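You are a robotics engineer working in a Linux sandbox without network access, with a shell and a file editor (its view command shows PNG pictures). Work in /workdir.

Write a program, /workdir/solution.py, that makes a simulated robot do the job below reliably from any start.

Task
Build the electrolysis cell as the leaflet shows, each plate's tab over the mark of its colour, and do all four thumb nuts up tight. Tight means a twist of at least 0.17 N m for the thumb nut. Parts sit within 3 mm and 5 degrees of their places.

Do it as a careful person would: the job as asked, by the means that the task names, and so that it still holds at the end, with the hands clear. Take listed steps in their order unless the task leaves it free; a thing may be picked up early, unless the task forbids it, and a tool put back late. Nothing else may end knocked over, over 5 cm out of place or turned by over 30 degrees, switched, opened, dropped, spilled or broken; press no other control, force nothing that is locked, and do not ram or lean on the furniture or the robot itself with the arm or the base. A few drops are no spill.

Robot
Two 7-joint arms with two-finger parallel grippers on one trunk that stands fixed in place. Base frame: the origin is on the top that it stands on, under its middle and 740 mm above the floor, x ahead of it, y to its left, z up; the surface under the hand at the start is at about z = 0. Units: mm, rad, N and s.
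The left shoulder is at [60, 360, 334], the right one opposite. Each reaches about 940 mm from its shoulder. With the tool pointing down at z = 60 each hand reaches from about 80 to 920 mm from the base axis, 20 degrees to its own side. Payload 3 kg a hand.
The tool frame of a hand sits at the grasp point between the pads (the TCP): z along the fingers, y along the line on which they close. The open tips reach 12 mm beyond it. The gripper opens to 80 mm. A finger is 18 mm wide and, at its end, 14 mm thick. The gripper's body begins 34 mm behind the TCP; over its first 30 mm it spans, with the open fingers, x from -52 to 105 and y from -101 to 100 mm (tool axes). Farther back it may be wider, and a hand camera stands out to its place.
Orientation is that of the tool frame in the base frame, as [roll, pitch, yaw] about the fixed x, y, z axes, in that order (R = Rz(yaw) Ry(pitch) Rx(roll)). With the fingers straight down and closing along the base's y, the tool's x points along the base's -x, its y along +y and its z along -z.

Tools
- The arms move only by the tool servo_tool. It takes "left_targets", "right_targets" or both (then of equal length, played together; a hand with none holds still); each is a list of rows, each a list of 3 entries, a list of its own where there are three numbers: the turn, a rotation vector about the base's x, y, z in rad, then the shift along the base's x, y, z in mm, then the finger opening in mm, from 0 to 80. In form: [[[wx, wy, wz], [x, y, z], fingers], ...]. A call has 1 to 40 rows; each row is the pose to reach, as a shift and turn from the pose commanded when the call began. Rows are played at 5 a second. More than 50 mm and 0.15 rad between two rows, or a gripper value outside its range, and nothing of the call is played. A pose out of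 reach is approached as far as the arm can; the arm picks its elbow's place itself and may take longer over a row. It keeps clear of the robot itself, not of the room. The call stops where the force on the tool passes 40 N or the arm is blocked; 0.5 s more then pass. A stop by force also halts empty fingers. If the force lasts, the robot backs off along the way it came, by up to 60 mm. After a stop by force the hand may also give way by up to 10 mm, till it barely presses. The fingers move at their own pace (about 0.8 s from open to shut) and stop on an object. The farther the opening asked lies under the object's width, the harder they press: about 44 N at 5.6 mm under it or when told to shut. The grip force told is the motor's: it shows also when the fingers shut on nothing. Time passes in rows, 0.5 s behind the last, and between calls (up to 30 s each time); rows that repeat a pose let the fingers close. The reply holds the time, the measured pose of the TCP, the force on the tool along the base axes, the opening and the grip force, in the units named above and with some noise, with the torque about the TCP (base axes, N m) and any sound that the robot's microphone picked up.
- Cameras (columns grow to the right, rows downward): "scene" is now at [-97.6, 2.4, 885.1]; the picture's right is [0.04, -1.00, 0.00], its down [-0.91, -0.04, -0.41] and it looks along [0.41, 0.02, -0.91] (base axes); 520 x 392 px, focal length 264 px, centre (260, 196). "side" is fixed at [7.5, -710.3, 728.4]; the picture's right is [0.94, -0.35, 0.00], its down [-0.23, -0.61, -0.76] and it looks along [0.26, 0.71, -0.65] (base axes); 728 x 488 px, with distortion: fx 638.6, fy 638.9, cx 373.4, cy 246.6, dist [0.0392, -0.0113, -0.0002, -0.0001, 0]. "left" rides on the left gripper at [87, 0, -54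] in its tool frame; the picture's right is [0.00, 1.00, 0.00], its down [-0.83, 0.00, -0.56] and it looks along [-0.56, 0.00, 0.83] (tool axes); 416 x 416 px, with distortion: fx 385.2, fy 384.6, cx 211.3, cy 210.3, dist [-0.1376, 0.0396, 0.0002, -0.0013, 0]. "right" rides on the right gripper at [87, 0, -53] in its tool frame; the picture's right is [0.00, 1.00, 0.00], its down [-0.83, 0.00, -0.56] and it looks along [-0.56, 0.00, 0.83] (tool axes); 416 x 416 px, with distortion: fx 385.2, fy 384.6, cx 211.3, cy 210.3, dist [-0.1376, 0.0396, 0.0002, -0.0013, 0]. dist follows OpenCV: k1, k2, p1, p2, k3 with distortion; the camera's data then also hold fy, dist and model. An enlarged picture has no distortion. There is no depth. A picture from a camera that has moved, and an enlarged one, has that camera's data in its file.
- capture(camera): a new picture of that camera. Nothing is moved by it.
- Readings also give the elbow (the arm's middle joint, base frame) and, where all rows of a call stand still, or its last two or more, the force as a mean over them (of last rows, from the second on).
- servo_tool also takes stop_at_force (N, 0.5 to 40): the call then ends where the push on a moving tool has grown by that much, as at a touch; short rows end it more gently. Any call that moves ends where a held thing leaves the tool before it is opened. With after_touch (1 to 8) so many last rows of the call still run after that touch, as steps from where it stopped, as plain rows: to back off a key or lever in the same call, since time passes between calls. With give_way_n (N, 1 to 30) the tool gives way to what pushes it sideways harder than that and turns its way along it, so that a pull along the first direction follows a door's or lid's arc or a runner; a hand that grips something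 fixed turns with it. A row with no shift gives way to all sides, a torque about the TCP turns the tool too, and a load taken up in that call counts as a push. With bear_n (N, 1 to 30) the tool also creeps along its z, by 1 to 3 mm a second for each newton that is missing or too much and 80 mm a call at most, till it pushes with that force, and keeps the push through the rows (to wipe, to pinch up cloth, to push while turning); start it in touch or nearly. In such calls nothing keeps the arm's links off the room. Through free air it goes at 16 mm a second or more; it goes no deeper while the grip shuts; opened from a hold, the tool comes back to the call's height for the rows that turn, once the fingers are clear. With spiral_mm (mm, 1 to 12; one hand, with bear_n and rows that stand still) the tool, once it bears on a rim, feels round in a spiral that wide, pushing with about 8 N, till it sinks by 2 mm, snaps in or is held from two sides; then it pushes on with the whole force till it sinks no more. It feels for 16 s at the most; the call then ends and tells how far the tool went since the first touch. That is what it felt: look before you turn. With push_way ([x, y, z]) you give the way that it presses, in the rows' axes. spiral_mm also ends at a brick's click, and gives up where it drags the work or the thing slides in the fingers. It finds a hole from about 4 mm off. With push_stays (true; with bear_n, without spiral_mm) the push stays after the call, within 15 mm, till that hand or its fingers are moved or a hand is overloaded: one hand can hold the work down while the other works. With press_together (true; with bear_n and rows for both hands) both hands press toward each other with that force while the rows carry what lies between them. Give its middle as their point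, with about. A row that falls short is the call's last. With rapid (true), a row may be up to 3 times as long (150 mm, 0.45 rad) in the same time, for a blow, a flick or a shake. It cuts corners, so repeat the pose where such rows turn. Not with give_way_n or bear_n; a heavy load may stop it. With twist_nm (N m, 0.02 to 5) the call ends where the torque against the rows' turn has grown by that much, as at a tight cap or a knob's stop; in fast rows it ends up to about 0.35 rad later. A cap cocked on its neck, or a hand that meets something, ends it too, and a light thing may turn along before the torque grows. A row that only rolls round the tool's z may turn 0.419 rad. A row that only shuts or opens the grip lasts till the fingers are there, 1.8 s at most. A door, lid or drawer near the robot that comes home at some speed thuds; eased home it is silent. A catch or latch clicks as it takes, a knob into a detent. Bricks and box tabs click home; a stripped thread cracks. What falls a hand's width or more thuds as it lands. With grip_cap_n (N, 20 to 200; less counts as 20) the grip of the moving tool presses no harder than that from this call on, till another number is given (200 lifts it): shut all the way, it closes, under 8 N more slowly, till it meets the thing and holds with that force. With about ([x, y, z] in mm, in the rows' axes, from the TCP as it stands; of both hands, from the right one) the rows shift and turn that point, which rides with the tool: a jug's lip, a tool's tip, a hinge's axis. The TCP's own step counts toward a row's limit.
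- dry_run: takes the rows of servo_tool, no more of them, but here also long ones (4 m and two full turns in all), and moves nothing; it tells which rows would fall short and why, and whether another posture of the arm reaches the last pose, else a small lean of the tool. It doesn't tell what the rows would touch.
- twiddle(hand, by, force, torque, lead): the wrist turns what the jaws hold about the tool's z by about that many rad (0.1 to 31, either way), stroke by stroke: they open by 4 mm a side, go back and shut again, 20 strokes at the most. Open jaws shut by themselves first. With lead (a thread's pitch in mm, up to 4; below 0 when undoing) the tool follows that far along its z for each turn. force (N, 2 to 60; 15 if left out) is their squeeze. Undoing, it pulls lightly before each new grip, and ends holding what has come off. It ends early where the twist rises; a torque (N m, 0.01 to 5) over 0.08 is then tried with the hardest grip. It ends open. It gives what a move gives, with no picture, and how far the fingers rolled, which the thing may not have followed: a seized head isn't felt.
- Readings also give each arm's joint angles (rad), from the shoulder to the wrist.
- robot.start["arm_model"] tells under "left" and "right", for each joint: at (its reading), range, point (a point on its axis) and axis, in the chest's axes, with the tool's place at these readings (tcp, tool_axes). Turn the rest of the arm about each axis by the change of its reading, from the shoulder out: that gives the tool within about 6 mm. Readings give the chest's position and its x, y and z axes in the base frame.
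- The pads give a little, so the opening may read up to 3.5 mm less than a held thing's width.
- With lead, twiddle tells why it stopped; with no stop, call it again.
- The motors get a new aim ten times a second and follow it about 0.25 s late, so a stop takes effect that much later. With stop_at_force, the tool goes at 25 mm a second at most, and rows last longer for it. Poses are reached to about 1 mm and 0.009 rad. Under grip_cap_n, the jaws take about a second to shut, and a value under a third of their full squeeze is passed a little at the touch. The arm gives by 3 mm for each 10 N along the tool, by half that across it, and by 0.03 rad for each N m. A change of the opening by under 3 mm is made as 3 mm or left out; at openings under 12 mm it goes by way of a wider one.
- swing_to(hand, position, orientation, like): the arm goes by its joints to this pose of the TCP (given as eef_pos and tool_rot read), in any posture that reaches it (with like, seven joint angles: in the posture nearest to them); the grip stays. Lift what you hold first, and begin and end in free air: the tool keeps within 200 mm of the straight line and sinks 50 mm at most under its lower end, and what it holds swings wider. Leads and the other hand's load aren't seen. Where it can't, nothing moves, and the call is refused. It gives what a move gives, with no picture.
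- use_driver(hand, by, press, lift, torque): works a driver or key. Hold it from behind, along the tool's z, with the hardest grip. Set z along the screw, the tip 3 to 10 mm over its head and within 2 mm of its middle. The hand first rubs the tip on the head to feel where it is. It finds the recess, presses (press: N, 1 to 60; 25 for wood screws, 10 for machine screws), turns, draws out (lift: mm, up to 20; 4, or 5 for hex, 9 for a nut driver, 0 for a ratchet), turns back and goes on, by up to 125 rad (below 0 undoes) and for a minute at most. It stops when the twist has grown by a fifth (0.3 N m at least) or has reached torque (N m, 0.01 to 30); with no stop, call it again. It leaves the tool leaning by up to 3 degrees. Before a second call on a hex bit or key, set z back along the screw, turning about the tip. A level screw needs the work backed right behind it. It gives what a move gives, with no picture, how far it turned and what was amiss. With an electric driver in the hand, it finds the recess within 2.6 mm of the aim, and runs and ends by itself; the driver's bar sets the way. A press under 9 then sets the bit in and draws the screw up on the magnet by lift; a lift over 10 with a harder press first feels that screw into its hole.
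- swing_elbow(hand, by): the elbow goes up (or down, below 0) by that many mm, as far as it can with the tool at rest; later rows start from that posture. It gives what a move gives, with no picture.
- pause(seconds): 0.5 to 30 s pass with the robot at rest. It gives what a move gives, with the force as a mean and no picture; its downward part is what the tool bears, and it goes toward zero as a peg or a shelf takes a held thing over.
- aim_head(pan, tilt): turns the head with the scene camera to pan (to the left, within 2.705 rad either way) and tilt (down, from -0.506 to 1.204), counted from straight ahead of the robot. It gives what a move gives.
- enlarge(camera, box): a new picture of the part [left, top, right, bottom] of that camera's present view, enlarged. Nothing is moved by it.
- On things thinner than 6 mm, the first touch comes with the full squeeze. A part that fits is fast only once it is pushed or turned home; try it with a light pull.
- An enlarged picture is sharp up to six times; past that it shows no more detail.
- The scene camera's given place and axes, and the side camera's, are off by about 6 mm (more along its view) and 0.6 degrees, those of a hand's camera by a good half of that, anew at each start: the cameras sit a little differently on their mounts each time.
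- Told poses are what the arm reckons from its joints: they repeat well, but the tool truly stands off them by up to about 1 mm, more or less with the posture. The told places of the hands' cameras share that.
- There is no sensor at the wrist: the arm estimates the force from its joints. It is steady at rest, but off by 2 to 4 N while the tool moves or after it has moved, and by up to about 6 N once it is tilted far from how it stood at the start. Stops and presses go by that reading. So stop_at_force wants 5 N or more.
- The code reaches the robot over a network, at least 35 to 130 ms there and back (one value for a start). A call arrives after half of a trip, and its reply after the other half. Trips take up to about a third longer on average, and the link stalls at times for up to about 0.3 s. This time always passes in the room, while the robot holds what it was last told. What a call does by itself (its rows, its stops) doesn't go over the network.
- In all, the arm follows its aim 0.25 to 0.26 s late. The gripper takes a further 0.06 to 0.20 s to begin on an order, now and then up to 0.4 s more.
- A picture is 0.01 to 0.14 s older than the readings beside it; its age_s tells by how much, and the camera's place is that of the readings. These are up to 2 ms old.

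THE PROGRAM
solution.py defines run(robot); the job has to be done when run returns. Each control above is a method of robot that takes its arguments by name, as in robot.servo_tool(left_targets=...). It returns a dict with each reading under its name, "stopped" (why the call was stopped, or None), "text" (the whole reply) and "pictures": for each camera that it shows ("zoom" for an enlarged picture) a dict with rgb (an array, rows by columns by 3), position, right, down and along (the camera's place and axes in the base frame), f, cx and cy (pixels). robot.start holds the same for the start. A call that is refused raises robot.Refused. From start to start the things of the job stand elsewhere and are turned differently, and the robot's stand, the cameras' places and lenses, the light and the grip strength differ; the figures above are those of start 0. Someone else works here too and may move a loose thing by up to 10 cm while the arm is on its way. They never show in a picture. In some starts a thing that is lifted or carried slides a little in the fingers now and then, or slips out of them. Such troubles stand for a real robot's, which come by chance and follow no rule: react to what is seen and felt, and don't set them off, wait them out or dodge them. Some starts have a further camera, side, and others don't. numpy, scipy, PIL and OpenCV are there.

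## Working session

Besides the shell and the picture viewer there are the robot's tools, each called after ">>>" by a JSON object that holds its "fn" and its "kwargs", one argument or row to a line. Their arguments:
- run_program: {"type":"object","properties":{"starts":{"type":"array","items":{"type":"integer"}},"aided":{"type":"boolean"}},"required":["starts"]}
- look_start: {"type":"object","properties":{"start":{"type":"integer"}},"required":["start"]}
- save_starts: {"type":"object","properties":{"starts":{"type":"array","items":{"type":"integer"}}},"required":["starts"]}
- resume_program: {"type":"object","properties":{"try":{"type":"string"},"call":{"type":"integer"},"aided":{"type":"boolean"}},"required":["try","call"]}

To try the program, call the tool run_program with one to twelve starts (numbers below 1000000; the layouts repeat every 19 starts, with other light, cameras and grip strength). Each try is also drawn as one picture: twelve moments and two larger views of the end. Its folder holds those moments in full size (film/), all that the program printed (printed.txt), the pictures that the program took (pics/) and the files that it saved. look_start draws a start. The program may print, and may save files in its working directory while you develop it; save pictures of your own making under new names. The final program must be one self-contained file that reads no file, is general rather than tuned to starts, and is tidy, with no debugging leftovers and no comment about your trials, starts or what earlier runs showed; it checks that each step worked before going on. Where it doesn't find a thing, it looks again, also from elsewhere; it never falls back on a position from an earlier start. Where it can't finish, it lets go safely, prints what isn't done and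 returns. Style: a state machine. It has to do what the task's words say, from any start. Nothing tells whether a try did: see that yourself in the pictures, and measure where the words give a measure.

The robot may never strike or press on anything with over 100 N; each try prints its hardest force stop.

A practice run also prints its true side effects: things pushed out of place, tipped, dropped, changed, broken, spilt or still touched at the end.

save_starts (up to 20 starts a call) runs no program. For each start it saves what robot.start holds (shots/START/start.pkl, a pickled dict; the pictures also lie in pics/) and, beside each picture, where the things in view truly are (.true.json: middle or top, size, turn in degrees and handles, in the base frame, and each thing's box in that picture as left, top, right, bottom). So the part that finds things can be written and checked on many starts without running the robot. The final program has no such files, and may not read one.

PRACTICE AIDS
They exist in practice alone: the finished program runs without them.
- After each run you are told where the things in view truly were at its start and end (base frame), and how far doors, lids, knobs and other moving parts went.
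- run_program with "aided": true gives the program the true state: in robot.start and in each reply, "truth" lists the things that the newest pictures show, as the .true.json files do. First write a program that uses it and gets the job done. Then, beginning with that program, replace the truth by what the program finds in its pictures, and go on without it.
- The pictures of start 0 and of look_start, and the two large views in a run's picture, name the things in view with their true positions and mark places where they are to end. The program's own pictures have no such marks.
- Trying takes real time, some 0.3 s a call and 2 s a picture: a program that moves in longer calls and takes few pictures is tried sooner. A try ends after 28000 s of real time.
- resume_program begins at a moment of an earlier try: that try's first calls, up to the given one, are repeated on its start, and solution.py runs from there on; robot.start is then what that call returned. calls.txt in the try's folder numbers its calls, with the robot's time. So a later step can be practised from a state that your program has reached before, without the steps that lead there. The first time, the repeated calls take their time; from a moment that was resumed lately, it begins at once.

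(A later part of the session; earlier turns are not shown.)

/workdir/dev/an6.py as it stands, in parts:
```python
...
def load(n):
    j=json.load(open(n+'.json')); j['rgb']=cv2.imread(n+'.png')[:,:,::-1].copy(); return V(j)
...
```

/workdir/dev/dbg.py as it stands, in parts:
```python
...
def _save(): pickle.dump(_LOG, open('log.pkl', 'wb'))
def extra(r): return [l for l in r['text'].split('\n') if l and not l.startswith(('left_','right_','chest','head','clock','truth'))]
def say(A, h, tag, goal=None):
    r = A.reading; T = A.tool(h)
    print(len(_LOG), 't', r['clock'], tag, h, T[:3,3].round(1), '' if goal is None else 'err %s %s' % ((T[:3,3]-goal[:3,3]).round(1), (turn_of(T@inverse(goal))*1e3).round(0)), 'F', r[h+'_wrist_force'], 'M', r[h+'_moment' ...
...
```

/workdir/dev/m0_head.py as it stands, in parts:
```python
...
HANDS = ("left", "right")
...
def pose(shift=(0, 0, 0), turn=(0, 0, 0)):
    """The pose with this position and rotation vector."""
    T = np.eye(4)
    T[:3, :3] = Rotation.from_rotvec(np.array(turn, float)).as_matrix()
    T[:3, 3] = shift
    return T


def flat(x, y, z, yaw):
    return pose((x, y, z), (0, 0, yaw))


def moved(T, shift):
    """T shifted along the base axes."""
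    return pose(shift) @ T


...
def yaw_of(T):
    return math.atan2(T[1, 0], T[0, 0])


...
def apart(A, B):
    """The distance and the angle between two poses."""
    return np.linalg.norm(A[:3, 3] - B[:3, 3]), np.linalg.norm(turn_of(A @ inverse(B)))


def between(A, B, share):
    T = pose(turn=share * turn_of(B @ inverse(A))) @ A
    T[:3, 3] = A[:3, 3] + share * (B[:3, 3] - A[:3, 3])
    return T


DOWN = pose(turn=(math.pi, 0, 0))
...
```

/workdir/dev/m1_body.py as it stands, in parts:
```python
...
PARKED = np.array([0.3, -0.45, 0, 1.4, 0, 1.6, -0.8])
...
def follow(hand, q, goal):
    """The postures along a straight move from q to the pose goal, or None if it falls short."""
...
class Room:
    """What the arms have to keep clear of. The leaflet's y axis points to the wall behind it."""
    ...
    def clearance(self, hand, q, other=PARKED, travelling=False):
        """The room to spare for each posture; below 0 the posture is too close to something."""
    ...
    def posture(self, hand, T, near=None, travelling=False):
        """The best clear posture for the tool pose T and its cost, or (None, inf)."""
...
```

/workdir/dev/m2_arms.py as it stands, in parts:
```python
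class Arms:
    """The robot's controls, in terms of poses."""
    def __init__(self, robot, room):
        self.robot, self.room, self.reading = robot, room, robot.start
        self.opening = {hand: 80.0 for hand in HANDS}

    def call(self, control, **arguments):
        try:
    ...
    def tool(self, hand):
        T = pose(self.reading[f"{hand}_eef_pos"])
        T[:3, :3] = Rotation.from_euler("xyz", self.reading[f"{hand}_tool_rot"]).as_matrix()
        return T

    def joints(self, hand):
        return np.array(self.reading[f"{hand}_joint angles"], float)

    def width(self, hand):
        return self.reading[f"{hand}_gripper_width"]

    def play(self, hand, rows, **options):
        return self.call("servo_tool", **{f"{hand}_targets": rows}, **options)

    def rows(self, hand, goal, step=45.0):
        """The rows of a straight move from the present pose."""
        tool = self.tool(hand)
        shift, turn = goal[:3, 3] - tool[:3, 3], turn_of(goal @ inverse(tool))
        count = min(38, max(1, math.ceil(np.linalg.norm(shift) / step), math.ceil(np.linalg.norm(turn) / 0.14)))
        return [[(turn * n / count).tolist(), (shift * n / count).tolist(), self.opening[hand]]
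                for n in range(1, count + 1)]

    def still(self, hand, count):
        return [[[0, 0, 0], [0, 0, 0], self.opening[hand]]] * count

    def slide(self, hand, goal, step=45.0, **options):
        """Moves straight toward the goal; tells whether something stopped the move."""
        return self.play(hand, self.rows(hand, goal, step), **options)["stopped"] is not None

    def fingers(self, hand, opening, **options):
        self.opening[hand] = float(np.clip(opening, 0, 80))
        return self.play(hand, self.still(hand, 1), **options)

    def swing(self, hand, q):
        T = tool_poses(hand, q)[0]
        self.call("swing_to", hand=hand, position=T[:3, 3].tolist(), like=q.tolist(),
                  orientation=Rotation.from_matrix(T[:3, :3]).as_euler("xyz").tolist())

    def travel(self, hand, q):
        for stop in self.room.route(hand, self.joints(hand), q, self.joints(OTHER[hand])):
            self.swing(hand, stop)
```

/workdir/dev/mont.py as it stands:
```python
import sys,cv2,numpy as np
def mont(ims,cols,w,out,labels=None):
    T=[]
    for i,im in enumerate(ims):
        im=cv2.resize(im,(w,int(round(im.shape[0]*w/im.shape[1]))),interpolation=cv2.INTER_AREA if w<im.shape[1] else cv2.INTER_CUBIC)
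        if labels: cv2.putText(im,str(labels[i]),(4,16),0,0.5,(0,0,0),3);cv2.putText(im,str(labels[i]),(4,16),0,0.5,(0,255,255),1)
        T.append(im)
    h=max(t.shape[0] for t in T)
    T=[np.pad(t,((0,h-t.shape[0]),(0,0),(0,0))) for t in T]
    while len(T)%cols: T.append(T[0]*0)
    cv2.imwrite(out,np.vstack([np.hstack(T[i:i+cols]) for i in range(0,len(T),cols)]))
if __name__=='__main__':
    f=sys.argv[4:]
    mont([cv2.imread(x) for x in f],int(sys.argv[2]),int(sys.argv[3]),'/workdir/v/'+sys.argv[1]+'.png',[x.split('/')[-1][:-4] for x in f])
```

```bash
cd /workdir; P=runs/013_start0/pics; cat runs/013_start0/printed.txt | head -40; python3 dev/mont.py a 4 380 $(ls $P/*_right.png | tail -8)
```

```text
1 t 288.3 lo right [277.9  -4.2  95.8] err [-1.1 -0.  -2.7] [-2. -2.  4.] F [-1.0, 0.6, 0.3] M [-0.09, -0.01, 0.21] w 22.9 29.5  []
2 t 289.8 touch right [279.   -3.8  91.9] err [-0.   0.4 -2.6] [-2. -2.  6.] F [-1.3, -0.9, 0.2] M [0.01, -0.13, 0.1] w 22.9 29.8 stopped in row 5 (right hand): the force on the tool changed by as much as was asked; the  []
4 t 292.2 bear right [279.   -3.8  91.8] err [-0.   0.4 -2.7] [-2. -2.  4.] F [-2.8, -3.4, 8.5] M [0.0, -0.11, 0.08] w 22.9 29.2  []
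6 t 319.6 tw right [279.8  -4.1  90.6] err [ 0.8  0.1 -3.9] [  2.   4. -18.] F [0.4, -0.6, 0.5] M [0.01, 0.24, 0.1] w 36.1 0.0  ['fingers rolled: 6.301', 'strokes: 3']
None .0]
right_eef_pos: [279.8, -4.1, 90.6]
right_tool_rot: [3.14, -0.004, 3.124]
right_wrist_force: [0.4, -0.6, 0.5]
right_mean force: [0.32, -0.56, 0.51]
right_moment: [0.01, 0.24, 0.1]
right_gripper_width: 36.1
right_gripper_force: 0.0
right_joint angles: [0.803, 0.15, 0.197, 2.665, -0.077, 0.33, 1.089]
right_elbow: [137.1, -256.9, 634.2]
chest position: [-0.0, 0.1, 333.9]
chest axes: [[1.0, 0.0, 0.0], [0.0, 1.0, 0.0], [0.0, 0.0, 1.0]]
head pan, tilt: [0.04, 1.143]
fingers rolled: 6.301
strokes: 3 [ 0.803  0.15   0.197  2.665 -0.077  0.33   1.089]
8 t 348.3 tw right [279.4  -4.4  89.3] err [ 0.4 -0.2 -5.2] [  4.   3. -44.] F [0.9, 0.1, 0.5] M [-0.03, 0.11, 0.0] w 36.8 0.0  ['fingers rolled: 6.301', 'strokes: 3']
None ['fingers rolled: 6.301', 'strokes: 3'] [ 0.764  0.155  0.232  2.665 -0.098  0.326  1.129]
10 t 409.6 tw right [279.3  -5.   88.4] err [ 0.3 -0.8 -6.1] [  17.    6. -744.] F [0.0, -0.5, 0.5] M [0.03, -0.08, -0.01] w 34.6 0.1  ['fingers rolled: 16.406', 'strokes: 6']
None ['fingers rolled: 16.406', 'strokes: 6'] [ 0.826  0.155  0.175  2.677 -0.061  0.297  1.799]
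12 t 469.7 tw right [279.7  -5.1  86.5] err [ 0.7 -0.9 -8. ] [  10.   -4. -751.] F [0.5, 1.2, -0.7] M [0.02, 0.1, -0.07] w 34.6 0.0  ['fingers rolled: 15.708', 'strokes: 6']
None ['fingers rolled: 15.708', 'strokes: 6'] [ 0.846  0.161  0.152  2.672 -0.091  0.302  1.834]
14 t 541.1 tw right [279.3  -5.3  84.6] err [ 0.3 -1.1 -9.9] [   6.  -20. -257.] F [0.6, 0.9, -1.1] M [-0.08, 0.17, 0.1] w 33.9 0.1 the twist at the wrist rose to the torque asked for ['fingers rolled: 15.167', 'strokes: 7']
the twist at the wrist rose to the torque asked for ['fingers rolled: 15.167', 'strokes: 7', 'stopped: the twist at the wrist rose to the torque asked for'] [ 0.787  0.168  0.202  2.672 -0.173  0.295  1.408]
16 t 563.8 tw right [279.   -5.5  84.2] err [ -0.   -1.3 -10.3] [ -22.  -17. 2151.] F [-0.5, 0.5, -0.5] M [0.0, 0.04, 0.05] w 34.6 0.0 the twist at the wrist rose to the torque asked for ['fingers rolled: 0.646', 'strokes: 2']
the twist at the wrist rose to the torque asked for ['fingers rolled: 0.646', 'strokes: 2', 'stopped: the twist at the wrist rose to the torque asked for'] [ 0.358  0.206  0.583  2.66  -0.424  0.318 -0.819]
```

View /workdir/v/a.png

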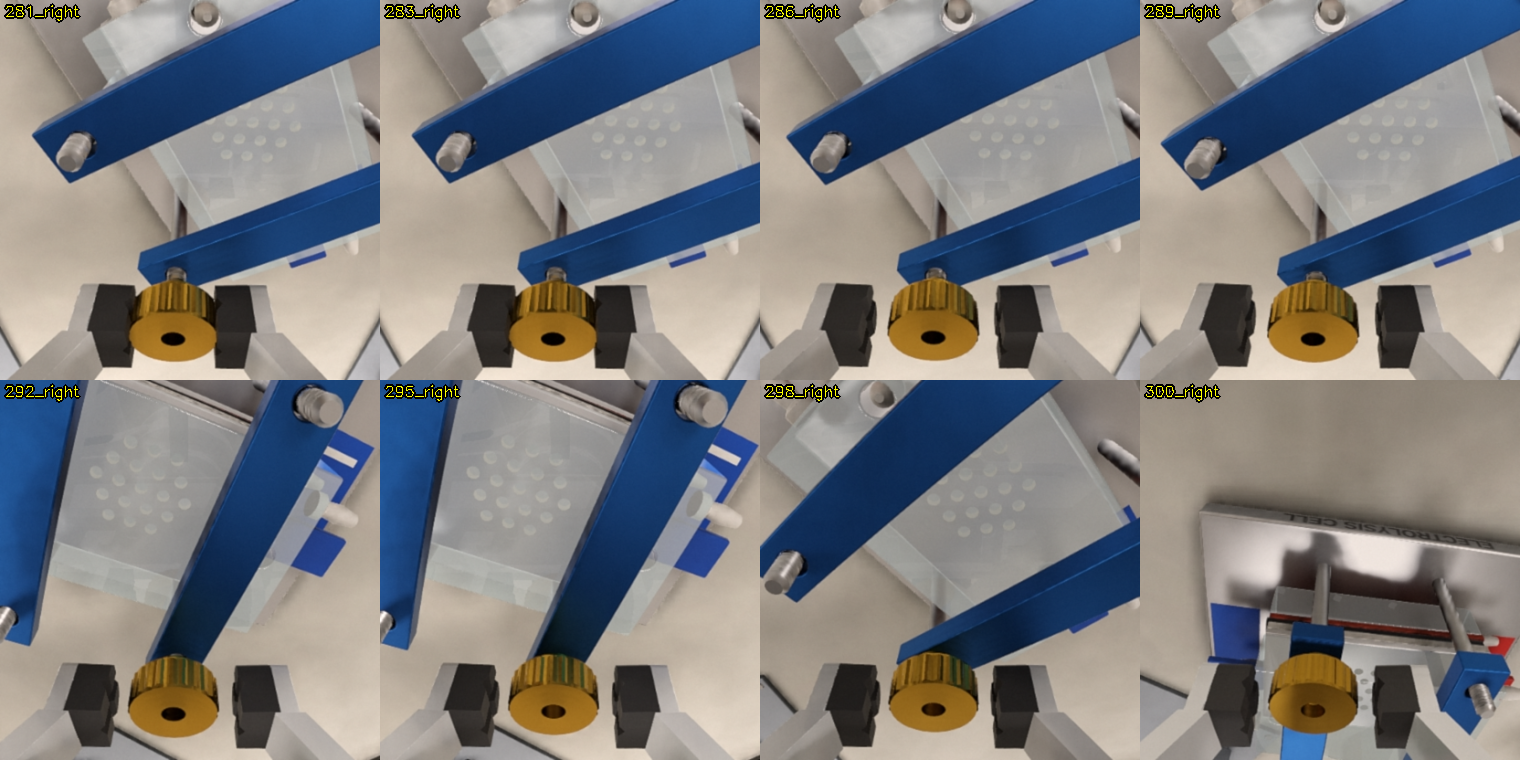

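```bash
cd /workdir/dev; cat > e8.py <<'EOF'
def run(robot):
    room = Room(); A = Arms(robot, room); h='right'; A.opening[h]=34
    def tr():
        r=A.call('capture',camera=h); return [(t['name'][:6],t['centre'],t['yaw'],t['tilt']) for t in r['truth'] if t['centre'][2]>30 and t['name'] in('thumb nut','cell base')]
    def steps(n,d):
        y0=yaw_of(A.tool(h)); out=[]
        for k in range(n):
            r=A.play(h,[[[0,0,-d],[0,0,0],A.opening[h]]]+[[[0,0,-d],[0,0,0],A.opening[h]]]*2)
            out.append((round(y0-yaw_of(A.tool(h)),3),r['right_moment'][2]))
            if 'heard' in r['text']: print(extra(r))
        print(out)
    try:
        steps(8,.04); steps(8,-.04)
        A.fingers(h,0,grip_cap_n=200); say(A,h,'grip'); print(tr())
        for k in range(5): steps(6,.05); print(tr())
        A.fingers(h,34)
        for tq in (.3,.45,.7):
            r=A.call('twiddle',hand=h,by=3,lead=1,force=15,torque=tq); say(A,h,'tw%s'%tq); print(tr())
    finally:
        _save()
EOF
cat m0_head.py m1_body.py m2_arms.py dbg.py e8.py > ../solution.py; tail -1 ../runs/013_start0/calls.txt
```

```text
256 563.9 s capture
```

>>> {"fn": "resume_program", "kwargs": {
  "try": "runs/013_start0",
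  "call": 256,
  "aided": true
}}

```text
start 0: the program ran to its end; ended at 686 s after 60 calls; force stops 0; side effects: none; picture: runs/014_start0/film.png
truly, at the start (base frame, mm): cell base middle [238.0, 20.0, 40.0], turned 27.0 degrees; cell gasket middle [261.0, 337.0, 20.0], turned -95.0 degrees; anode plate middle [373.0, 211.0, 20.0], turned -86.0 degrees; membrane frame middle [345.0, 342.0, 20.0], turned -100.0 degrees; cathode plate middle [274.0, 203.0, 20.0], turned -99.0 degrees; cell gasket middle [459.0, 220.0, 14.0], turned -96.0 degrees; top cell block middle [141.0, -165.0, 9.0], turned 157.0 degrees; clamp bar middle [423.0, -236.0, 17.0], turned -85.0 degrees; clamp bar middle [388.0, -291.0, 18.0], turned -89.0 degrees; thumb nut middle [289.0, -126.0, 8.0], turned -18.0 degrees; thumb nut middle [592.0, -280.0, 8.0], turned 4.0 degrees; thumb nut middle [468.0, -192.0, 12.0], turned 135.0 degrees; thumb nut middle [415.0, -329.0, 12.0], turned 168.0 degrees; leaflet middle [634.0, -1.0, 133.0], turned -89.0 degrees
truly, at the end (base frame, mm): cell base middle [238.0, 18.0, 40.0], turned 26.0 degrees; cell gasket middle [238.0, 18.0, 32.0], turned 26.0 degrees; anode plate middle [228.0, 14.0, 34.0], turned 26.0 degrees; membrane frame middle [237.0, 19.0, 38.0], turned 25.0 degrees; cathode plate middle [248.0, 24.0, 41.0], turned 25.0 degrees; cell gasket middle [500.0, 213.0, 11.0], turned -95.0 degrees; top cell block middle [238.0, 19.0, 52.0], turned 26.0 degrees; clamp bar middle [214.0, 8.0, 67.0], turned 26.0 degrees; clamp bar middle [262.0, 30.0, 69.0], turned -154.0 degrees; thumb nut middle [279.0, -6.0, 76.0], turned 126.0 degrees; thumb nut middle [592.0, -280.0, 8.0], turned 4.0 degrees; thumb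 nut middle [468.0, -192.0, 12.0], turned 135.0 degrees; thumb nut middle [415.0, -329.0, 12.0], turned 168.0 degrees; leaflet middle [634.0, -1.0, 133.0], turned -89.0 degrees
[(0.039, 0.1), (0.077, 0.14), (0.119, 0.07), (0.159, 0.07), (0.199, -0.03), (0.24, -0.27), (0.281, -0.17), (0.32, 0.1)]
[(-0.035, -0.07), (-0.075, 0.08), (-0.116, 0.05), (-0.157, -0.12), (-0.196, -0.07), (-0.236, 0.09), (-0.278, 0.04), (-0.316, 0.16)]
17 t 585.0 grip right [279.4  -6.2  84.5]  F [1.8, 0.6, 0.2] M [0.0, -0.11, 0.17] w 21.4 43.4  []
[('cell b', [238.0, 19.0, 40.0], 26.0, 0), ('thumb ', [279.0, -6.0, 76.0], 126.0, 0)]
[(0.031, 0.79), (0.082, 0.53), (0.134, 0.34), (0.185, 0.4), (0.236, 0.4), (0.286, 0.19)]
[('cell b', [238.0, 19.0, 40.0], 26.0, 0), ('thumb ', [279.0, -6.0, 76.0], 126.0, 0)]
[(0.056, 0.17), (0.103, 0.24), (0.156, 0.24), (0.212, 0.13), (0.262, 0.05), (0.311, 0.03)]
[('cell b', [238.0, 19.0, 40.0], 26.0, 0), ('thumb ', [279.0, -6.0, 76.0], 126.0, 0)]
[(0.054, -0.14), (0.099, -0.09), (0.143, 0.42), (0.187, 0.6), (0.231, 0.57), (0.288, 0.55)]
[('cell b', [238.0, 19.0, 40.0], 26.0, 0), ('thumb ', [279.0, -6.0, 76.0], 126.0, 0)]
[(0.052, 0.55), (0.1, 0.42), (0.152, 0.3), (0.202, 0.26), (0.255, 0.32), (0.307, 0.17)]
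[('cell b', [238.0, 19.0, 40.0], 26.0, 0), ('thumb ', [279.0, -6.0, 76.0], 126.0, 0)]
[(0.051, 0.16), (0.1, 0.16), (0.156, 0.15), (0.204, -0.06), (0.258, -0.06), (0.302, 0.07)]
[('cell b', [238.0, 19.0, 40.0], 26.0, 0), ('thumb ', [279.0, -6.0, 76.0], 126.0, 0)]
55 t 649.7 tw0.3 right [279.1  -6.   84.9]  F [0.3, 0.7, -0.1] M [-0.2, -0.04, -0.11] w 34.6 0.0 the twist at the wrist rose to the torque asked for ['fingers rolled: 2.234', 'strokes: 3']
[('cell b', [238.0, 19.0, 40.0], 26.0, 0), ('thumb ', [279.0, -6.0, 76.0], 126.0, 0)]
57 t 669.1 tw0.45 right [279.5  -5.7  84.6]  F [0.4, 0.0, 0.6] M [-0.04, -0.06, 0.1] w 34.4 0.1  ['fingers rolled: 3.002', 'strokes: 3']
[('cell b', [238.0, 18.0, 40.0], 26.0, 0), ('thumb ', [279.0, -6.0, 76.0], 126.0, 0)]
59 t 686.0 tw0.7 right [278.9  -5.5  84.7]  F [0.0, 0.5, 0.1] M [-0.12, 0.05, -0.08] w 36.0 0.0  ['fingers rolled: 3.002', 'strokes: 2']
[('cell b', [238.0, 18.0, 40.0], 26.0, 0), ('thumb ', [279.0, -6.0, 76.0], 126.0, 0)]
```

```bash
cd /workdir; head -8 runs/014_start0/printed.txt
```

```text
[(0.039, 0.1), (0.077, 0.14), (0.119, 0.07), (0.159, 0.07), (0.199, -0.03), (0.24, -0.27), (0.281, -0.17), (0.32, 0.1)]
[(-0.035, -0.07), (-0.075, 0.08), (-0.116, 0.05), (-0.157, -0.12), (-0.196, -0.07), (-0.236, 0.09), (-0.278, 0.04), (-0.316, 0.16)]
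17 t 585.0 grip right [279.4  -6.2  84.5]  F [1.8, 0.6, 0.2] M [0.0, -0.11, 0.17] w 21.4 43.4  []
[('cell b', [238.0, 19.0, 40.0], 26.0, 0), ('thumb ', [279.0, -6.0, 76.0], 126.0, 0)]
[(0.031, 0.79), (0.082, 0.53), (0.134, 0.34), (0.185, 0.4), (0.236, 0.4), (0.286, 0.19)]
[('cell b', [238.0, 19.0, 40.0], 26.0, 0), ('thumb ', [279.0, -6.0, 76.0], 126.0, 0)]
[(0.056, 0.17), (0.103, 0.24), (0.156, 0.24), (0.212, 0.13), (0.262, 0.05), (0.311, 0.03)]
[('cell b', [238.0, 19.0, 40.0], 26.0, 0), ('thumb ', [279.0, -6.0, 76.0], 126.0, 0)]
```

```bash
cd /workdir; cat runs/002_start0/pics/007_zoom.json; echo; cat runs/002_start0/pics/000_scene.json; echo; cat runs/012_start0/pics/265_right.json; echo; python3 - <<'EOF'
import pickle,numpy as np
for s in range(19):
    S=pickle.load(open(f'shots/{s}/start.pkl','rb')); p=S['pictures']['scene']
    print(s,S['head pan, tilt'],np.round(p['position']),round(p['f']),S['left_eef_pos'],S['right_eef_pos'],S['chest position'])
EOF
```

```text
{"position": [-97.6, 2.5, 885.1], "right": [0.0401, -0.9992, 0.0], "down": [-0.9093, -0.0365, -0.4145], "along": [0.4142, 0.0166, -0.91], "f": 1382.0, "cx": 610.2, "cy": 277.0, "age_s": 0.044}
{"position": [-97.6, 2.4, 885.1], "right": [0.0405, -0.9992, 0.0], "down": [-0.9093, -0.0368, -0.4145], "along": [0.4142, 0.0168, -0.91], "f": 264.4, "cx": 260.0, "cy": 196.0, "age_s": 0.021}
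{"position": [201.7, -125.8, 91.9], "right": [-0.001, 1.0, -0.0027], "down": [0.8266, 0.0023, 0.5627], "along": [0.5627, -0.0017, -0.8266], "f": 385.2, "cx": 211.3, "cy": 210.3, "fy": 384.6, "dist": [-0.1376, 0.0396, 0.0002, -0.0013, 0], "model": "radial", "age_s": 0.044}
0 [0.04, 1.143] [-98.   2. 885.] 264 [615.6, 117.1, 338.8] [468.0, -347.3, 250.0] [-0.0, 0.1, 333.9]
1 [0.113, 1.152] [-98.   7. 885.] 235 [520.9, 96.4, 318.3] [487.2, -274.2, 271.1] [0.0, 0.1, 334.1]
2 [-0.003, 1.119] [-96.  -0. 887.] 236 [590.6, 79.3, 306.5] [411.9, -388.6, 353.3] [0.0, -0.2, 334.1]
3 [-0.131, 1.164] [-100.   -8.  884.] 196 [611.8, 192.4, 291.6] [595.5, -304.5, 286.1] [0.1, 0.0, 334.0]
4 [0.312, 1.147] [-101.   19.  885.] 194 [529.0, 408.0, 338.9] [658.7, -121.3, 335.8] [0.0, -0.1, 334.0]
5 [0.145, 1.077] [-93.  10. 889.] 210 [542.4, 137.9, 281.2] [547.8, -336.9, 280.7] [0.2, -0.1, 333.9]
6 [0.021, 1.103] [-94.   1. 888.] 216 [556.0, 66.8, 351.7] [507.7, -433.0, 338.7] [0.1, 0.1, 334.0]
7 [0.164, 1.164] [-100.   10.  884.] 245 [554.1, 277.9, 257.3] [580.6, -300.5, 317.3] [-0.1, 0.0, 334.1]
8 [-0.031, 1.105] [-95.  -2. 888.] 256 [588.6, 168.0, 321.7] [554.3, -382.1, 339.2] [-0.2, -0.1, 333.8]
9 [0.257, 1.189] [-103.   15.  882.] 204 [584.6, 314.7, 317.1] [569.6, -164.3, 292.6] [-0.0, -0.1, 333.9]
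10 [0.106, 1.121] [-96.   7. 887.] 243 [501.4, 307.8, 280.8] [515.4, -149.2, 295.0] [0.0, 0.1, 333.9]
11 [-0.012, 1.134] [-97.  -1. 886.] 264 [550.1, 238.5, 266.2] [542.2, -289.1, 341.1] [0.0, 0.1, 334.0]
12 [0.152, 1.094] [-95.  10. 888.] 255 [617.0, 280.4, 278.6] [512.7, -212.8, 337.7] [-0.1, -0.1, 334.1]
13 [0.024, 1.166] [-99.   2. 884.] 259 [683.2, 122.7, 333.0] [414.5, -360.2, 300.4] [0.0, -0.2, 334.0]
14 [0.171, 1.124] [-97.  11. 886.] 241 [520.1, 206.8, 257.3] [539.1, -206.0, 265.6] [-0.1, -0.1, 333.9]
15 [0.113, 1.183] [-101.    7.  883.] 202 [592.6, 204.0, 270.1] [486.9, -275.3, 265.6] [0.1, 0.0, 333.9]
16 [0.379, 1.157] [-103.   23.  884.] 209 [546.7, 390.0, 274.5] [620.1, -79.3, 310.0] [0.1, -0.2, 333.8]
17 [-0.052, 1.169] [-100.   -3.  884.] 197 [550.3, 70.0, 273.5] [482.3, -467.3, 284.8] [0.1, 0.0, 334.2]
18 [0.316, 1.164] [-102.   19.  884.] 219 [525.9, 444.3, 290.3] [554.6, -77.0, 267.7] [0.0, -0.1, 334.0]
```

```bash
cd /workdir/dev; python3 - <<'EOF'
s=open('m2_arms.py').read()
s=s.replace('''        self.opening = {hand: 80.0 for hand in HANDS}
''','''        self.opening = {hand: 80.0 for hand in HANDS}
        self.aim = {hand: self.tool(hand) for hand in HANDS}
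''')
s=s.replace('''    def play(self, hand, rows, **options):
        return self.call("servo_tool", **{f"{hand}_targets": rows}, **options)
''','''    def play(self, hand, rows, goal=None, **options):
        """Plays rows that lead to the goal, and keeps track of the pose that the arm is told to hold."""
        reply = self.call("servo_tool", **{f"{hand}_targets": rows}, **options)
        tool = self.tool(hand)
        arrived = goal is not None and reply["stopped"] is None and apart(tool, goal)[0] < 2.5
        self.aim[hand] = between(goal, tool, 0.3) if arrived else tool
        return reply
''')
s=s.replace('''        tool = self.tool(hand)
        shift, turn''','''        tool = self.aim[hand]
        shift, turn''')
s=s.replace("self.rows(hand, goal, step), **options","self.rows(hand, goal, step), goal, **options").replace("self.still(hand, 1), **options","self.still(hand, 1), self.aim[hand], **options")
s=s.replace('''.as_euler("xyz").tolist())
''','''.as_euler("xyz").tolist())
        self.aim[hand] = self.tool(hand)
''')
open('m2_arms.py','w').write(s)
EOF
cat > e9.py <<'EOF'
CAM = np.array([87,0,-53.5])
def run(robot):
    room = Room(); A = Arms(robot, room); rng = np.random.default_rng(1); D = []
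    truth = robot.start['truth']
    def cap(h, tag):
        r = A.call('capture', camera=h); D.append(dict(tag=tag, hand=h, pic=r['pictures'][h], tool=A.tool(h), width=A.width(h), truth=r['truth']))
    def goto(h, T):
        path = follow(h, A.joints(h), T); q,c = room.posture(h, T, A.joints(h))
        if q is None: return False
        if path is not None and abs(path[-1]-q).max()<.7 and room.clearance(h,path,travelling=True).min()>-5: A.slide(h,T)
        else: A.travel(h,q)
        return True
    def lookpose(h, p, dist, leans=(0,-.3,.3)):
        best=(math.inf,None)
        for yaw in np.arange(12)*math.tau/12:
            for lean in leans:
                T = flat(0,0,0,yaw)@DOWN@pose(turn=(0,lean,0)); T[:3,3] = p - T[:3,:3]@(CAM+dist*np.array([-.45,0,.893]))
                c = room.posture(h,T,A.joints(h),True)[1]+abs(lean-leans[0])
                if c<best[0]: best=(c,T)
        return best
    try:
        rows=[[[0,0,0],[-25*k,0,30*k],80] for k in (1,2,3,4)]
        A.call('servo_tool',left_targets=rows,right_targets=rows)
        for h in HANDS: A.travel(h,PARKED)
        S = A.call('capture',camera='scene')['pictures']['scene']; D.append(dict(tag='scene',pic=S,truth=truth))
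        R = np.array([S['right'],S['down'],S['along']])
        for x0,x1 in ((-20,330),(330,760)):
            for y0,y1 in ((-600,-200),(-200,200),(200,600)):
                P = (np.array([(x,y,0) for x in(x0,x1) for y in(y0,y1)]+([(760,y,270) for y in(y0,y1)] if x0>0 and y0==-200 else []))-S['position'])@R.T
                uv = P[:,:2]/P[:,2:]*S['f']+(S['cx'],S['cy']); lo=np.maximum(uv.min(0)-2,0); hi=np.minimum(uv.max(0)+2,(520,392))
                r = A.call('enlarge',camera='scene',box=[int(v) for v in (*lo,*hi)]); D.append(dict(tag='tile',pic=r['pictures']['zoom']))
        def tp(t): return flat(*t['centre'],math.radians(t['yaw']))
        room.leaflet = tp([t for t in truth if t['name']=='leaflet'][0]); cell = room.cell = tp([t for t in truth if t['name']=='cell base'][0]); cell[2,3]=0
        parts = [t for t in truth if t['name'].split()[-1] in('gasket','plate','frame','block','bar','nut')]
        plan = {h:[] for h in HANDS}
        for t in parts:
            T = tp(t)
            if 'anode' in t['name']: T = T@pose((12,0,0))
            if 'cathode' in t['name']: T = T@pose((-12,0,0))
            if 'bar' in t['name']: T = T@flat(0,0,0,math.pi/2)
            t['T']=T; opts=[]
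            for h in HANDS:
                for f in ((0,math.pi) if 'nut' not in t['name'] else np.arange(8)*math.pi/4):
                    G=T@flat(0,0,5,f)@DOWN
                    opts.append((room.posture(h,G)[1]+room.posture(h,moved(G,(0,0,110)))[1]+room.posture(h,moved(G,(0,0,45)))[1],h,G))
            c,h,G=min(opts,key=lambda o:o[0]); print(t['name'],t['centre'],h,round(c,2))
            if c==math.inf: h='right' if T[1,3]>0 else 'left'; G=None
            plan[h].append((t,G))
        for h in ('right','left'):
            base = moved(cell,(*rng.normal(0,6,2),0))
            def views(y): 
                F=flat(*base[:2,3],0,y)
                return [F@flat(25,0,185,-1.2)@DOWN, F@flat(25,0,185,1.2)@DOWN, F@flat(85,15,185,0)@DOWN, F@flat(15,-15,125,0)@DOWN]
            y=min(np.arange(8)*math.pi/4,key=lambda y:sum(room.posture(h,T,None,True)[1] for T in views(y)))
            for T in views(y):
                if goto(h,T): cap(h,'calib')
            A.slide(h,moved(A.tool(h),(0,0,60)))
            for name in (('gasket','plate','frame'),('bar',)):
                p=np.mean([t['centre'] for t in parts if t['name'].split()[-1] in name],0)
                if (p[1]>0)==(h=='left'):
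                    c,T=lookpose(h,p*(1,1,0),400,(-.3,0,.3))
                    if T is not None and goto(h,T): cap(h,'tray')
            for t,G in plan[h]:
              try:
                if G is None:
                    c,T=lookpose(h,np.array(t['centre']),220)
                    if T is not None and goto(h,T): cap(h,'far '+t['name']); D[-1]['part']=t
                    continue
                if goto(h,moved(G,(*rng.normal(0,6,2),110))):
                    cap(h,'high '+t['name']); D[-1]['part']=t
                    A.slide(h,moved(G,(0,0,45))); cap(h,'low '+t['name']); D[-1]['part']=t
                    if ('anode' in t['name'] or 'block' in t['name'] or 'bar' in t['name'] or 'cathode' in t['name']) and t['tilt']==0 and t['foot_top_z'][0] in (0,14,18):
                        thin = 'plate' in t['name']; depth = (3.5 if 'anode' in t['name'] else 8) if thin else 5
                        G=moved(G,(0,0,depth-5)); A.fingers(h,30 if 'bar' in t['name'] else 68)
                        if not A.slide(h,G,step=10,stop_at_force=8):
                            A.fingers(h,0,grip_cap_n=20 if thin else 30); w=[A.width(h)]; cap(h,'held '+t['name']); D[-1]['part']=t
                            A.slide(h,moved(G,(0,0,30)),step=15); A.slide(h,moved(G,(0,0,110))); w.append(A.width(h)); cap(h,'held '+t['name']); D[-1]['part']=t
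                            q0=A.joints(h); q1=room.posture(h,cell@flat(0,0,130,math.pi/2*('bar' in t['name']))@DOWN,q0)[0]
                            if q1 is not None and w[-1]>10:
                                A.travel(h,q1); w.append(A.width(h)); cap(h,'over '+t['name']); D[-1]['part']=t
                                A.travel(h,q0); w.append(A.width(h)); cap(h,'held '+t['name']); D[-1]['part']=t
                            A.slide(h,moved(G,(0,0,12))); A.slide(h,G,step=5,stop_at_force=6); w.append(A.width(h)); print('CARRY',t['name'],depth,w,A.reading[h+'_gripper_force'])
                            A.fingers(h,30 if 'bar' in t['name'] else 68)
                    A.slide(h,moved(G,(0,0,110))); A.fingers(h,80)
              except Trouble as e: print('TROUBLE',t['name'],e)
            A.travel(h,PARKED)
    finally:
        pickle.dump(D,open('data.pkl','wb'))
        print([ (i,c,r['stopped'][:60]) for i,(c,a,r) in enumerate(_LOG) if r.get('stopped') and 'as much' not in r['stopped']])
EOF
cat m0_head.py m1_body.py m2_arms.py dbg.py e9.py > ../solution.py
```

```text
(no output)
```

>>> {"fn": "run_program", "kwargs": {
  "starts": [1,2,3,4],
  "aided": true
}}

```text
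start 1: the program ran to its end; ended at 144 s after 128 calls; force stops 0; side effects: none; picture: runs/015_start1/film.png
truly, at the start (base frame, mm): cell base middle [179.0, -48.0, 40.0], turned -109.0 degrees; cell gasket middle [275.0, 344.0, 20.0], turned -83.0 degrees; anode plate middle [342.0, 216.0, 20.0], turned -89.0 degrees; membrane frame middle [369.0, 352.0, 20.0], turned -93.0 degrees; cathode plate middle [261.0, 220.0, 20.0], turned -93.0 degrees; cell gasket middle [425.0, 185.0, 16.0], turned -90.0 degrees; top cell block middle [235.0, -313.0, 9.0], turned 81.0 degrees; clamp bar middle [405.0, -250.0, 18.0], turned -85.0 degrees; clamp bar middle [422.0, -310.0, 17.0], turned -90.0 degrees; thumb nut middle [436.0, -173.0, 12.0], turned 74.0 degrees; thumb nut middle [449.0, -413.0, 8.0], turned 166.0 degrees; thumb nut middle [611.0, -273.0, 8.0], turned -69.0 degrees; thumb nut middle [325.0, -15.0, 8.0], turned -61.0 degrees; leaflet middle [630.0, -30.0, 133.0], turned -89.0 degrees
truly, at the end (base frame, mm): cell base middle [179.0, -48.0, 40.0], turned -109.0 degrees; cell gasket middle [275.0, 344.0, 20.0], turned -83.0 degrees; anode plate middle [339.0, 198.0, 19.0], turned -120.0 degrees; membrane frame middle [369.0, 352.0, 20.0], turned -93.0 degrees; cathode plate middle [175.0, -59.0, 32.0], turned -109.0 degrees; cell gasket middle [425.0, 185.0, 16.0], turned -90.0 degrees; top cell block middle [235.0, -313.0, 9.0], turned 81.0 degrees; clamp bar middle [405.0, -250.0, 18.0], turned -85.0 degrees; clamp bar middle [422.0, -310.0, 17.0], turned -90.0 degrees; thumb nut middle [436.0, -173.0, 12.0], turned 74.0 degrees; thumb nut middle [449.0, -413.0, 8.0], turned 166.0 degrees; thumb nut middle [611.0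, -273.0, 8.0], turned -69.0 degrees; thumb nut middle [325.0, -15.0, 8.0], turned -61.0 degrees
cell gasket [275.0, 344.0, 20.0] right 1.9
anode plate [342.0, 216.0, 20.0] right 0.0
membrane frame [369.0, 352.0, 20.0] right 0.0
cathode plate [261.0, 220.0, 20.0] right 0.0
cell gasket [425.0, 185.0, 16.0] right 0.0
top cell block [235.0, -313.0, 9.0] left inf
clamp bar [405.0, -250.0, 18.0] left 0.0
clamp bar [422.0, -310.0, 17.0] left 0.0
thumb nut [436.0, -173.0, 12.0] left 0.0
thumb nut [449.0, -413.0, 8.0] right 0.0
thumb nut [611.0, -273.0, 8.0] left inf
thumb nut [325.0, -15.0, 8.0] left 0.0
CARRY anode plate 3.5 [55.2, 44.4, 0.0, 0.0, 0.0] 0.9
CARRY cathode plate 8 [55.4, 55.4, 38.0, 0.0, 0.0] 0.1
[(36, 'servo_tool', 'stopped in row 2 (right hand): the held thing left the tool;'), (64, 'swing_to', 'stopped (right hand): the held thing left the tool; the comm')]

start 2: the program ran to its end; ended at 212 s after 169 calls; force stops 0; side effects: none; picture: runs/015_start2/film.png
truly, at the start (base frame, mm): cell base middle [290.0, 5.0, 40.0], turned 31.0 degrees; cell gasket middle [269.0, 347.0, 20.0], turned -89.0 degrees; anode plate middle [363.0, 220.0, 20.0], turned -88.0 degrees; membrane frame middle [442.0, 358.0, 6.0], turned -87.0 degrees; cathode plate middle [275.0, 202.0, 20.0], turned -91.0 degrees; cell gasket middle [452.0, 223.0, 14.0], turned -103.0 degrees; top cell block middle [260.0, -175.0, 9.0], turned -67.0 degrees; clamp bar middle [409.0, -200.0, 18.0], turned -82.0 degrees; clamp bar middle [389.0, -270.0, 18.0], turned -90.0 degrees; thumb nut middle [279.0, -416.0, 8.0], turned -129.0 degrees; thumb nut middle [448.0, -61.0, 8.0], turned -19.0 degrees; thumb nut middle [450.0, -396.0, 8.0], turned -160.0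 degrees; thumb nut middle [281.0, -320.0, 8.0], turned 162.0 degrees; leaflet middle [623.0, -35.0, 133.0], turned -89.0 degrees
truly, at the end (base frame, mm): cell base middle [290.0, 5.0, 40.0], turned 31.0 degrees; cell gasket middle [269.0, 347.0, 20.0], turned -89.0 degrees; anode plate middle [363.0, 221.0, 20.0], turned -89.0 degrees; membrane frame middle [442.0, 358.0, 6.0], turned -87.0 degrees; cathode plate middle [274.0, 202.0, 20.0], turned -91.0 degrees; cell gasket middle [452.0, 223.0, 14.0], turned -103.0 degrees; top cell block middle [261.0, -175.0, 9.0], turned -67.0 degrees; clamp bar middle [409.0, -200.0, 18.0], turned -82.0 degrees; clamp bar middle [389.0, -270.0, 18.0], turned -90.0 degrees; thumb nut middle [279.0, -416.0, 8.0], turned -129.0 degrees; thumb nut middle [448.0, -61.0, 8.0], turned -19.0 degrees; thumb nut middle [450.0, -396.0, 8.0], turned -160.0 degrees; thumb nut middle [281.0, -320.0, 8.0], turned 162.0 degrees
cell gasket [269.0, 347.0, 20.0] right 4.14
anode plate [363.0, 220.0, 20.0] right 0.0
membrane frame [442.0, 358.0, 6.0] left 0.01
cathode plate [275.0, 202.0, 20.0] right 0.0
cell gasket [452.0, 223.0, 14.0] right 2.0
top cell block [260.0, -175.0, 9.0] left 0.0
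clamp bar [409.0, -200.0, 18.0] left 0.0
clamp bar [389.0, -270.0, 18.0] right 0.0
thumb nut [279.0, -416.0, 8.0] right 8.06
thumb nut [448.0, -61.0, 8.0] left 0.0
thumb nut [450.0, -396.0, 8.0] right 0.0
thumb nut [281.0, -320.0, 8.0] left 0.08
CARRY anode plate 3.5 [55.2, 55.2, 55.2, 55.2, 55.2] 18.0
CARRY cathode plate 8 [55.5, 55.5, 55.5, 55.5, 55.5] 18.5
CARRY clamp bar 5 [15.3, 15.3, 15.3, 15.3, 15.3] 26.8
CARRY top cell block 5 [55.8, 55.8, 55.5, 55.5, 55.5] 26.6
[]

start 3: the program ran to its end; ended at 192 s after 148 calls; force stops 0; side effects: none; picture: runs/015_start3/film.png
truly, at the start (base frame, mm): cell base middle [180.0, -79.0, 40.0], turned 1.0 degrees; cell gasket middle [237.0, 298.0, 19.0], turned -90.0 degrees; anode plate middle [319.0, 148.0, 20.0], turned -86.0 degrees; membrane frame middle [362.0, 302.0, 6.0], turned -91.0 degrees; cathode plate middle [223.0, 173.0, 20.0], turned -89.0 degrees; cell gasket middle [403.0, 166.0, 17.0], turned -93.0 degrees; top cell block middle [154.0, -234.0, 9.0], turned -51.0 degrees; clamp bar middle [355.0, -284.0, 18.0], turned -81.0 degrees; clamp bar middle [350.0, -351.0, 18.0], turned -94.0 degrees; thumb nut middle [325.0, -58.0, 8.0], turned 67.0 degrees; thumb nut middle [294.0, -197.0, 12.0], turned 3.0 degrees; thumb nut middle [318.0, -430.0, 8.0], turned 173.0 degrees; thumb nut middle [398.0, -42.0, 8.0], turned 33.0 degrees; leaflet middle [550.0, -123.0, 133.0], turned -92.0 degrees
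truly, at the end (base frame, mm): cell base middle [180.0, -79.0, 40.0], turned 1.0 degrees; cell gasket middle [237.0, 298.0, 19.0], turned -90.0 degrees; anode plate middle [319.0, 148.0, 20.0], turned -86.0 degrees; membrane frame middle [362.0, 302.0, 6.0], turned -91.0 degrees; cathode plate middle [222.0, 173.0, 20.0], turned -89.0 degrees; cell gasket middle [403.0, 166.0, 17.0], turned -93.0 degrees; top cell block middle [154.0, -234.0, 9.0], turned -51.0 degrees; clamp bar middle [355.0, -284.0, 18.0], turned -81.0 degrees; clamp bar middle [350.0, -351.0, 18.0], turned -94.0 degrees; thumb nut middle [332.0, -143.0, 8.0], turned 68.0 degrees; thumb nut middle [294.0, -197.0, 12.0], turned 3.0 degrees; thumb nut middle [318.0, -430.0, 8.0], turned 173.0 degrees; thumb nut middle [398.0, -42.0, 8.0], turned 33.0 degrees
cell gasket [237.0, 298.0, 19.0] left inf
anode plate [319.0, 148.0, 20.0] right 0.0
membrane frame [362.0, 302.0, 6.0] right 0.0
cathode plate [223.0, 173.0, 20.0] right 0.0
cell gasket [403.0, 166.0, 17.0] right 0.0
top cell block [154.0, -234.0, 9.0] left inf
clamp bar [355.0, -284.0, 18.0] left 0.0
clamp bar [350.0, -351.0, 18.0] left 0.0
thumb nut [325.0, -58.0, 8.0] left 0.0
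thumb nut [294.0, -197.0, 12.0] left 0.0
thumb nut [318.0, -430.0, 8.0] right 6.05
thumb nut [398.0, -42.0, 8.0] right 0.0
CARRY anode plate 3.5 [55.1, 55.1, 55.1, 55.1, 55.1] 20.9
CARRY cathode plate 8 [55.4, 55.4, 55.4, 55.4, 55.4] 20.8
CARRY clamp bar 5 [15.3, 15.3, 15.3, 15.3, 15.3] 21.4
[]

start 4: the program ran to its end; ended at 147 s after 118 calls; force stops 0; side effects: none; picture: runs/015_start4/film.png
truly, at the start (base frame, mm): cell base middle [301.0, 121.0, 40.0], turned 138.0 degrees; cell gasket middle [293.0, 455.0, 16.0], turned -87.0 degrees; anode plate middle [370.0, 308.0, 20.0], turned -94.0 degrees; membrane frame middle [441.0, 456.0, 6.0], turned -90.0 degrees; cathode plate middle [286.0, 302.0, 19.0], turned -92.0 degrees; cell gasket middle [451.0, 294.0, 20.0], turned -90.0 degrees; top cell block middle [469.0, 141.0, 9.0], turned -78.0 degrees; clamp bar middle [434.0, -140.0, 15.0], turned -91.0 degrees; clamp bar middle [412.0, -185.0, 18.0], turned -88.0 degrees; thumb nut middle [182.0, -226.0, 8.0], turned 40.0 degrees; thumb nut middle [122.0, -71.0, 8.0], turned 172.0 degrees; thumb nut middle [236.0, -3.0, 8.0], turned 1.0 degrees; thumb nut middle [422.0, -75.0, 12.0], turned 29.0 degrees; leaflet middle [632.0, 36.0, 133.0], turned -90.0 degrees
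truly, at the end (base frame, mm): cell base middle [301.0, 121.0, 40.0], turned 138.0 degrees; cell gasket middle [293.0, 455.0, 16.0], turned -87.0 degrees; anode plate middle [370.0, 308.0, 20.0], turned -94.0 degrees; membrane frame middle [441.0, 456.0, 6.0], turned -90.0 degrees; cathode plate middle [286.0, 302.0, 19.0], turned -92.0 degrees; cell gasket middle [451.0, 294.0, 20.0], turned -90.0 degrees; top cell block middle [469.0, 141.0, 9.0], turned -78.0 degrees; clamp bar middle [434.0, -140.0, 15.0], turned -91.0 degrees; clamp bar middle [412.0, -185.0, 18.0], turned -88.0 degrees; thumb nut middle [182.0, -226.0, 8.0], turned 40.0 degrees; thumb nut middle [122.0, -71.0, 8.0], turned 172.0 degrees; thumb nut middle [236.0, -3.0, 8.0], turned 1.0 degrees; thumb nut middle [422.0, -75.0, 12.0], turned 29.0 degrees
cell gasket [293.0, 455.0, 16.0] left 7.73
anode plate [370.0, 308.0, 20.0] right 0.0
membrane frame [441.0, 456.0, 6.0] left 0.24
cathode plate [286.0, 302.0, 19.0] right 0.03
cell gasket [451.0, 294.0, 20.0] right 0.64
top cell block [469.0, 141.0, 9.0] left inf
clamp bar [434.0, -140.0, 15.0] left 0.0
clamp bar [412.0, -185.0, 18.0] left 0.0
thumb nut [182.0, -226.0, 8.0] left 0.8
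thumb nut [122.0, -71.0, 8.0] left 0.45
thumb nut [236.0, -3.0, 8.0] left 0.01
thumb nut [422.0, -75.0, 12.0] left 0.0
CARRY anode plate 3.5 [55.4, 55.4, 55.4, 55.4, 55.4] 19.0
[]
```

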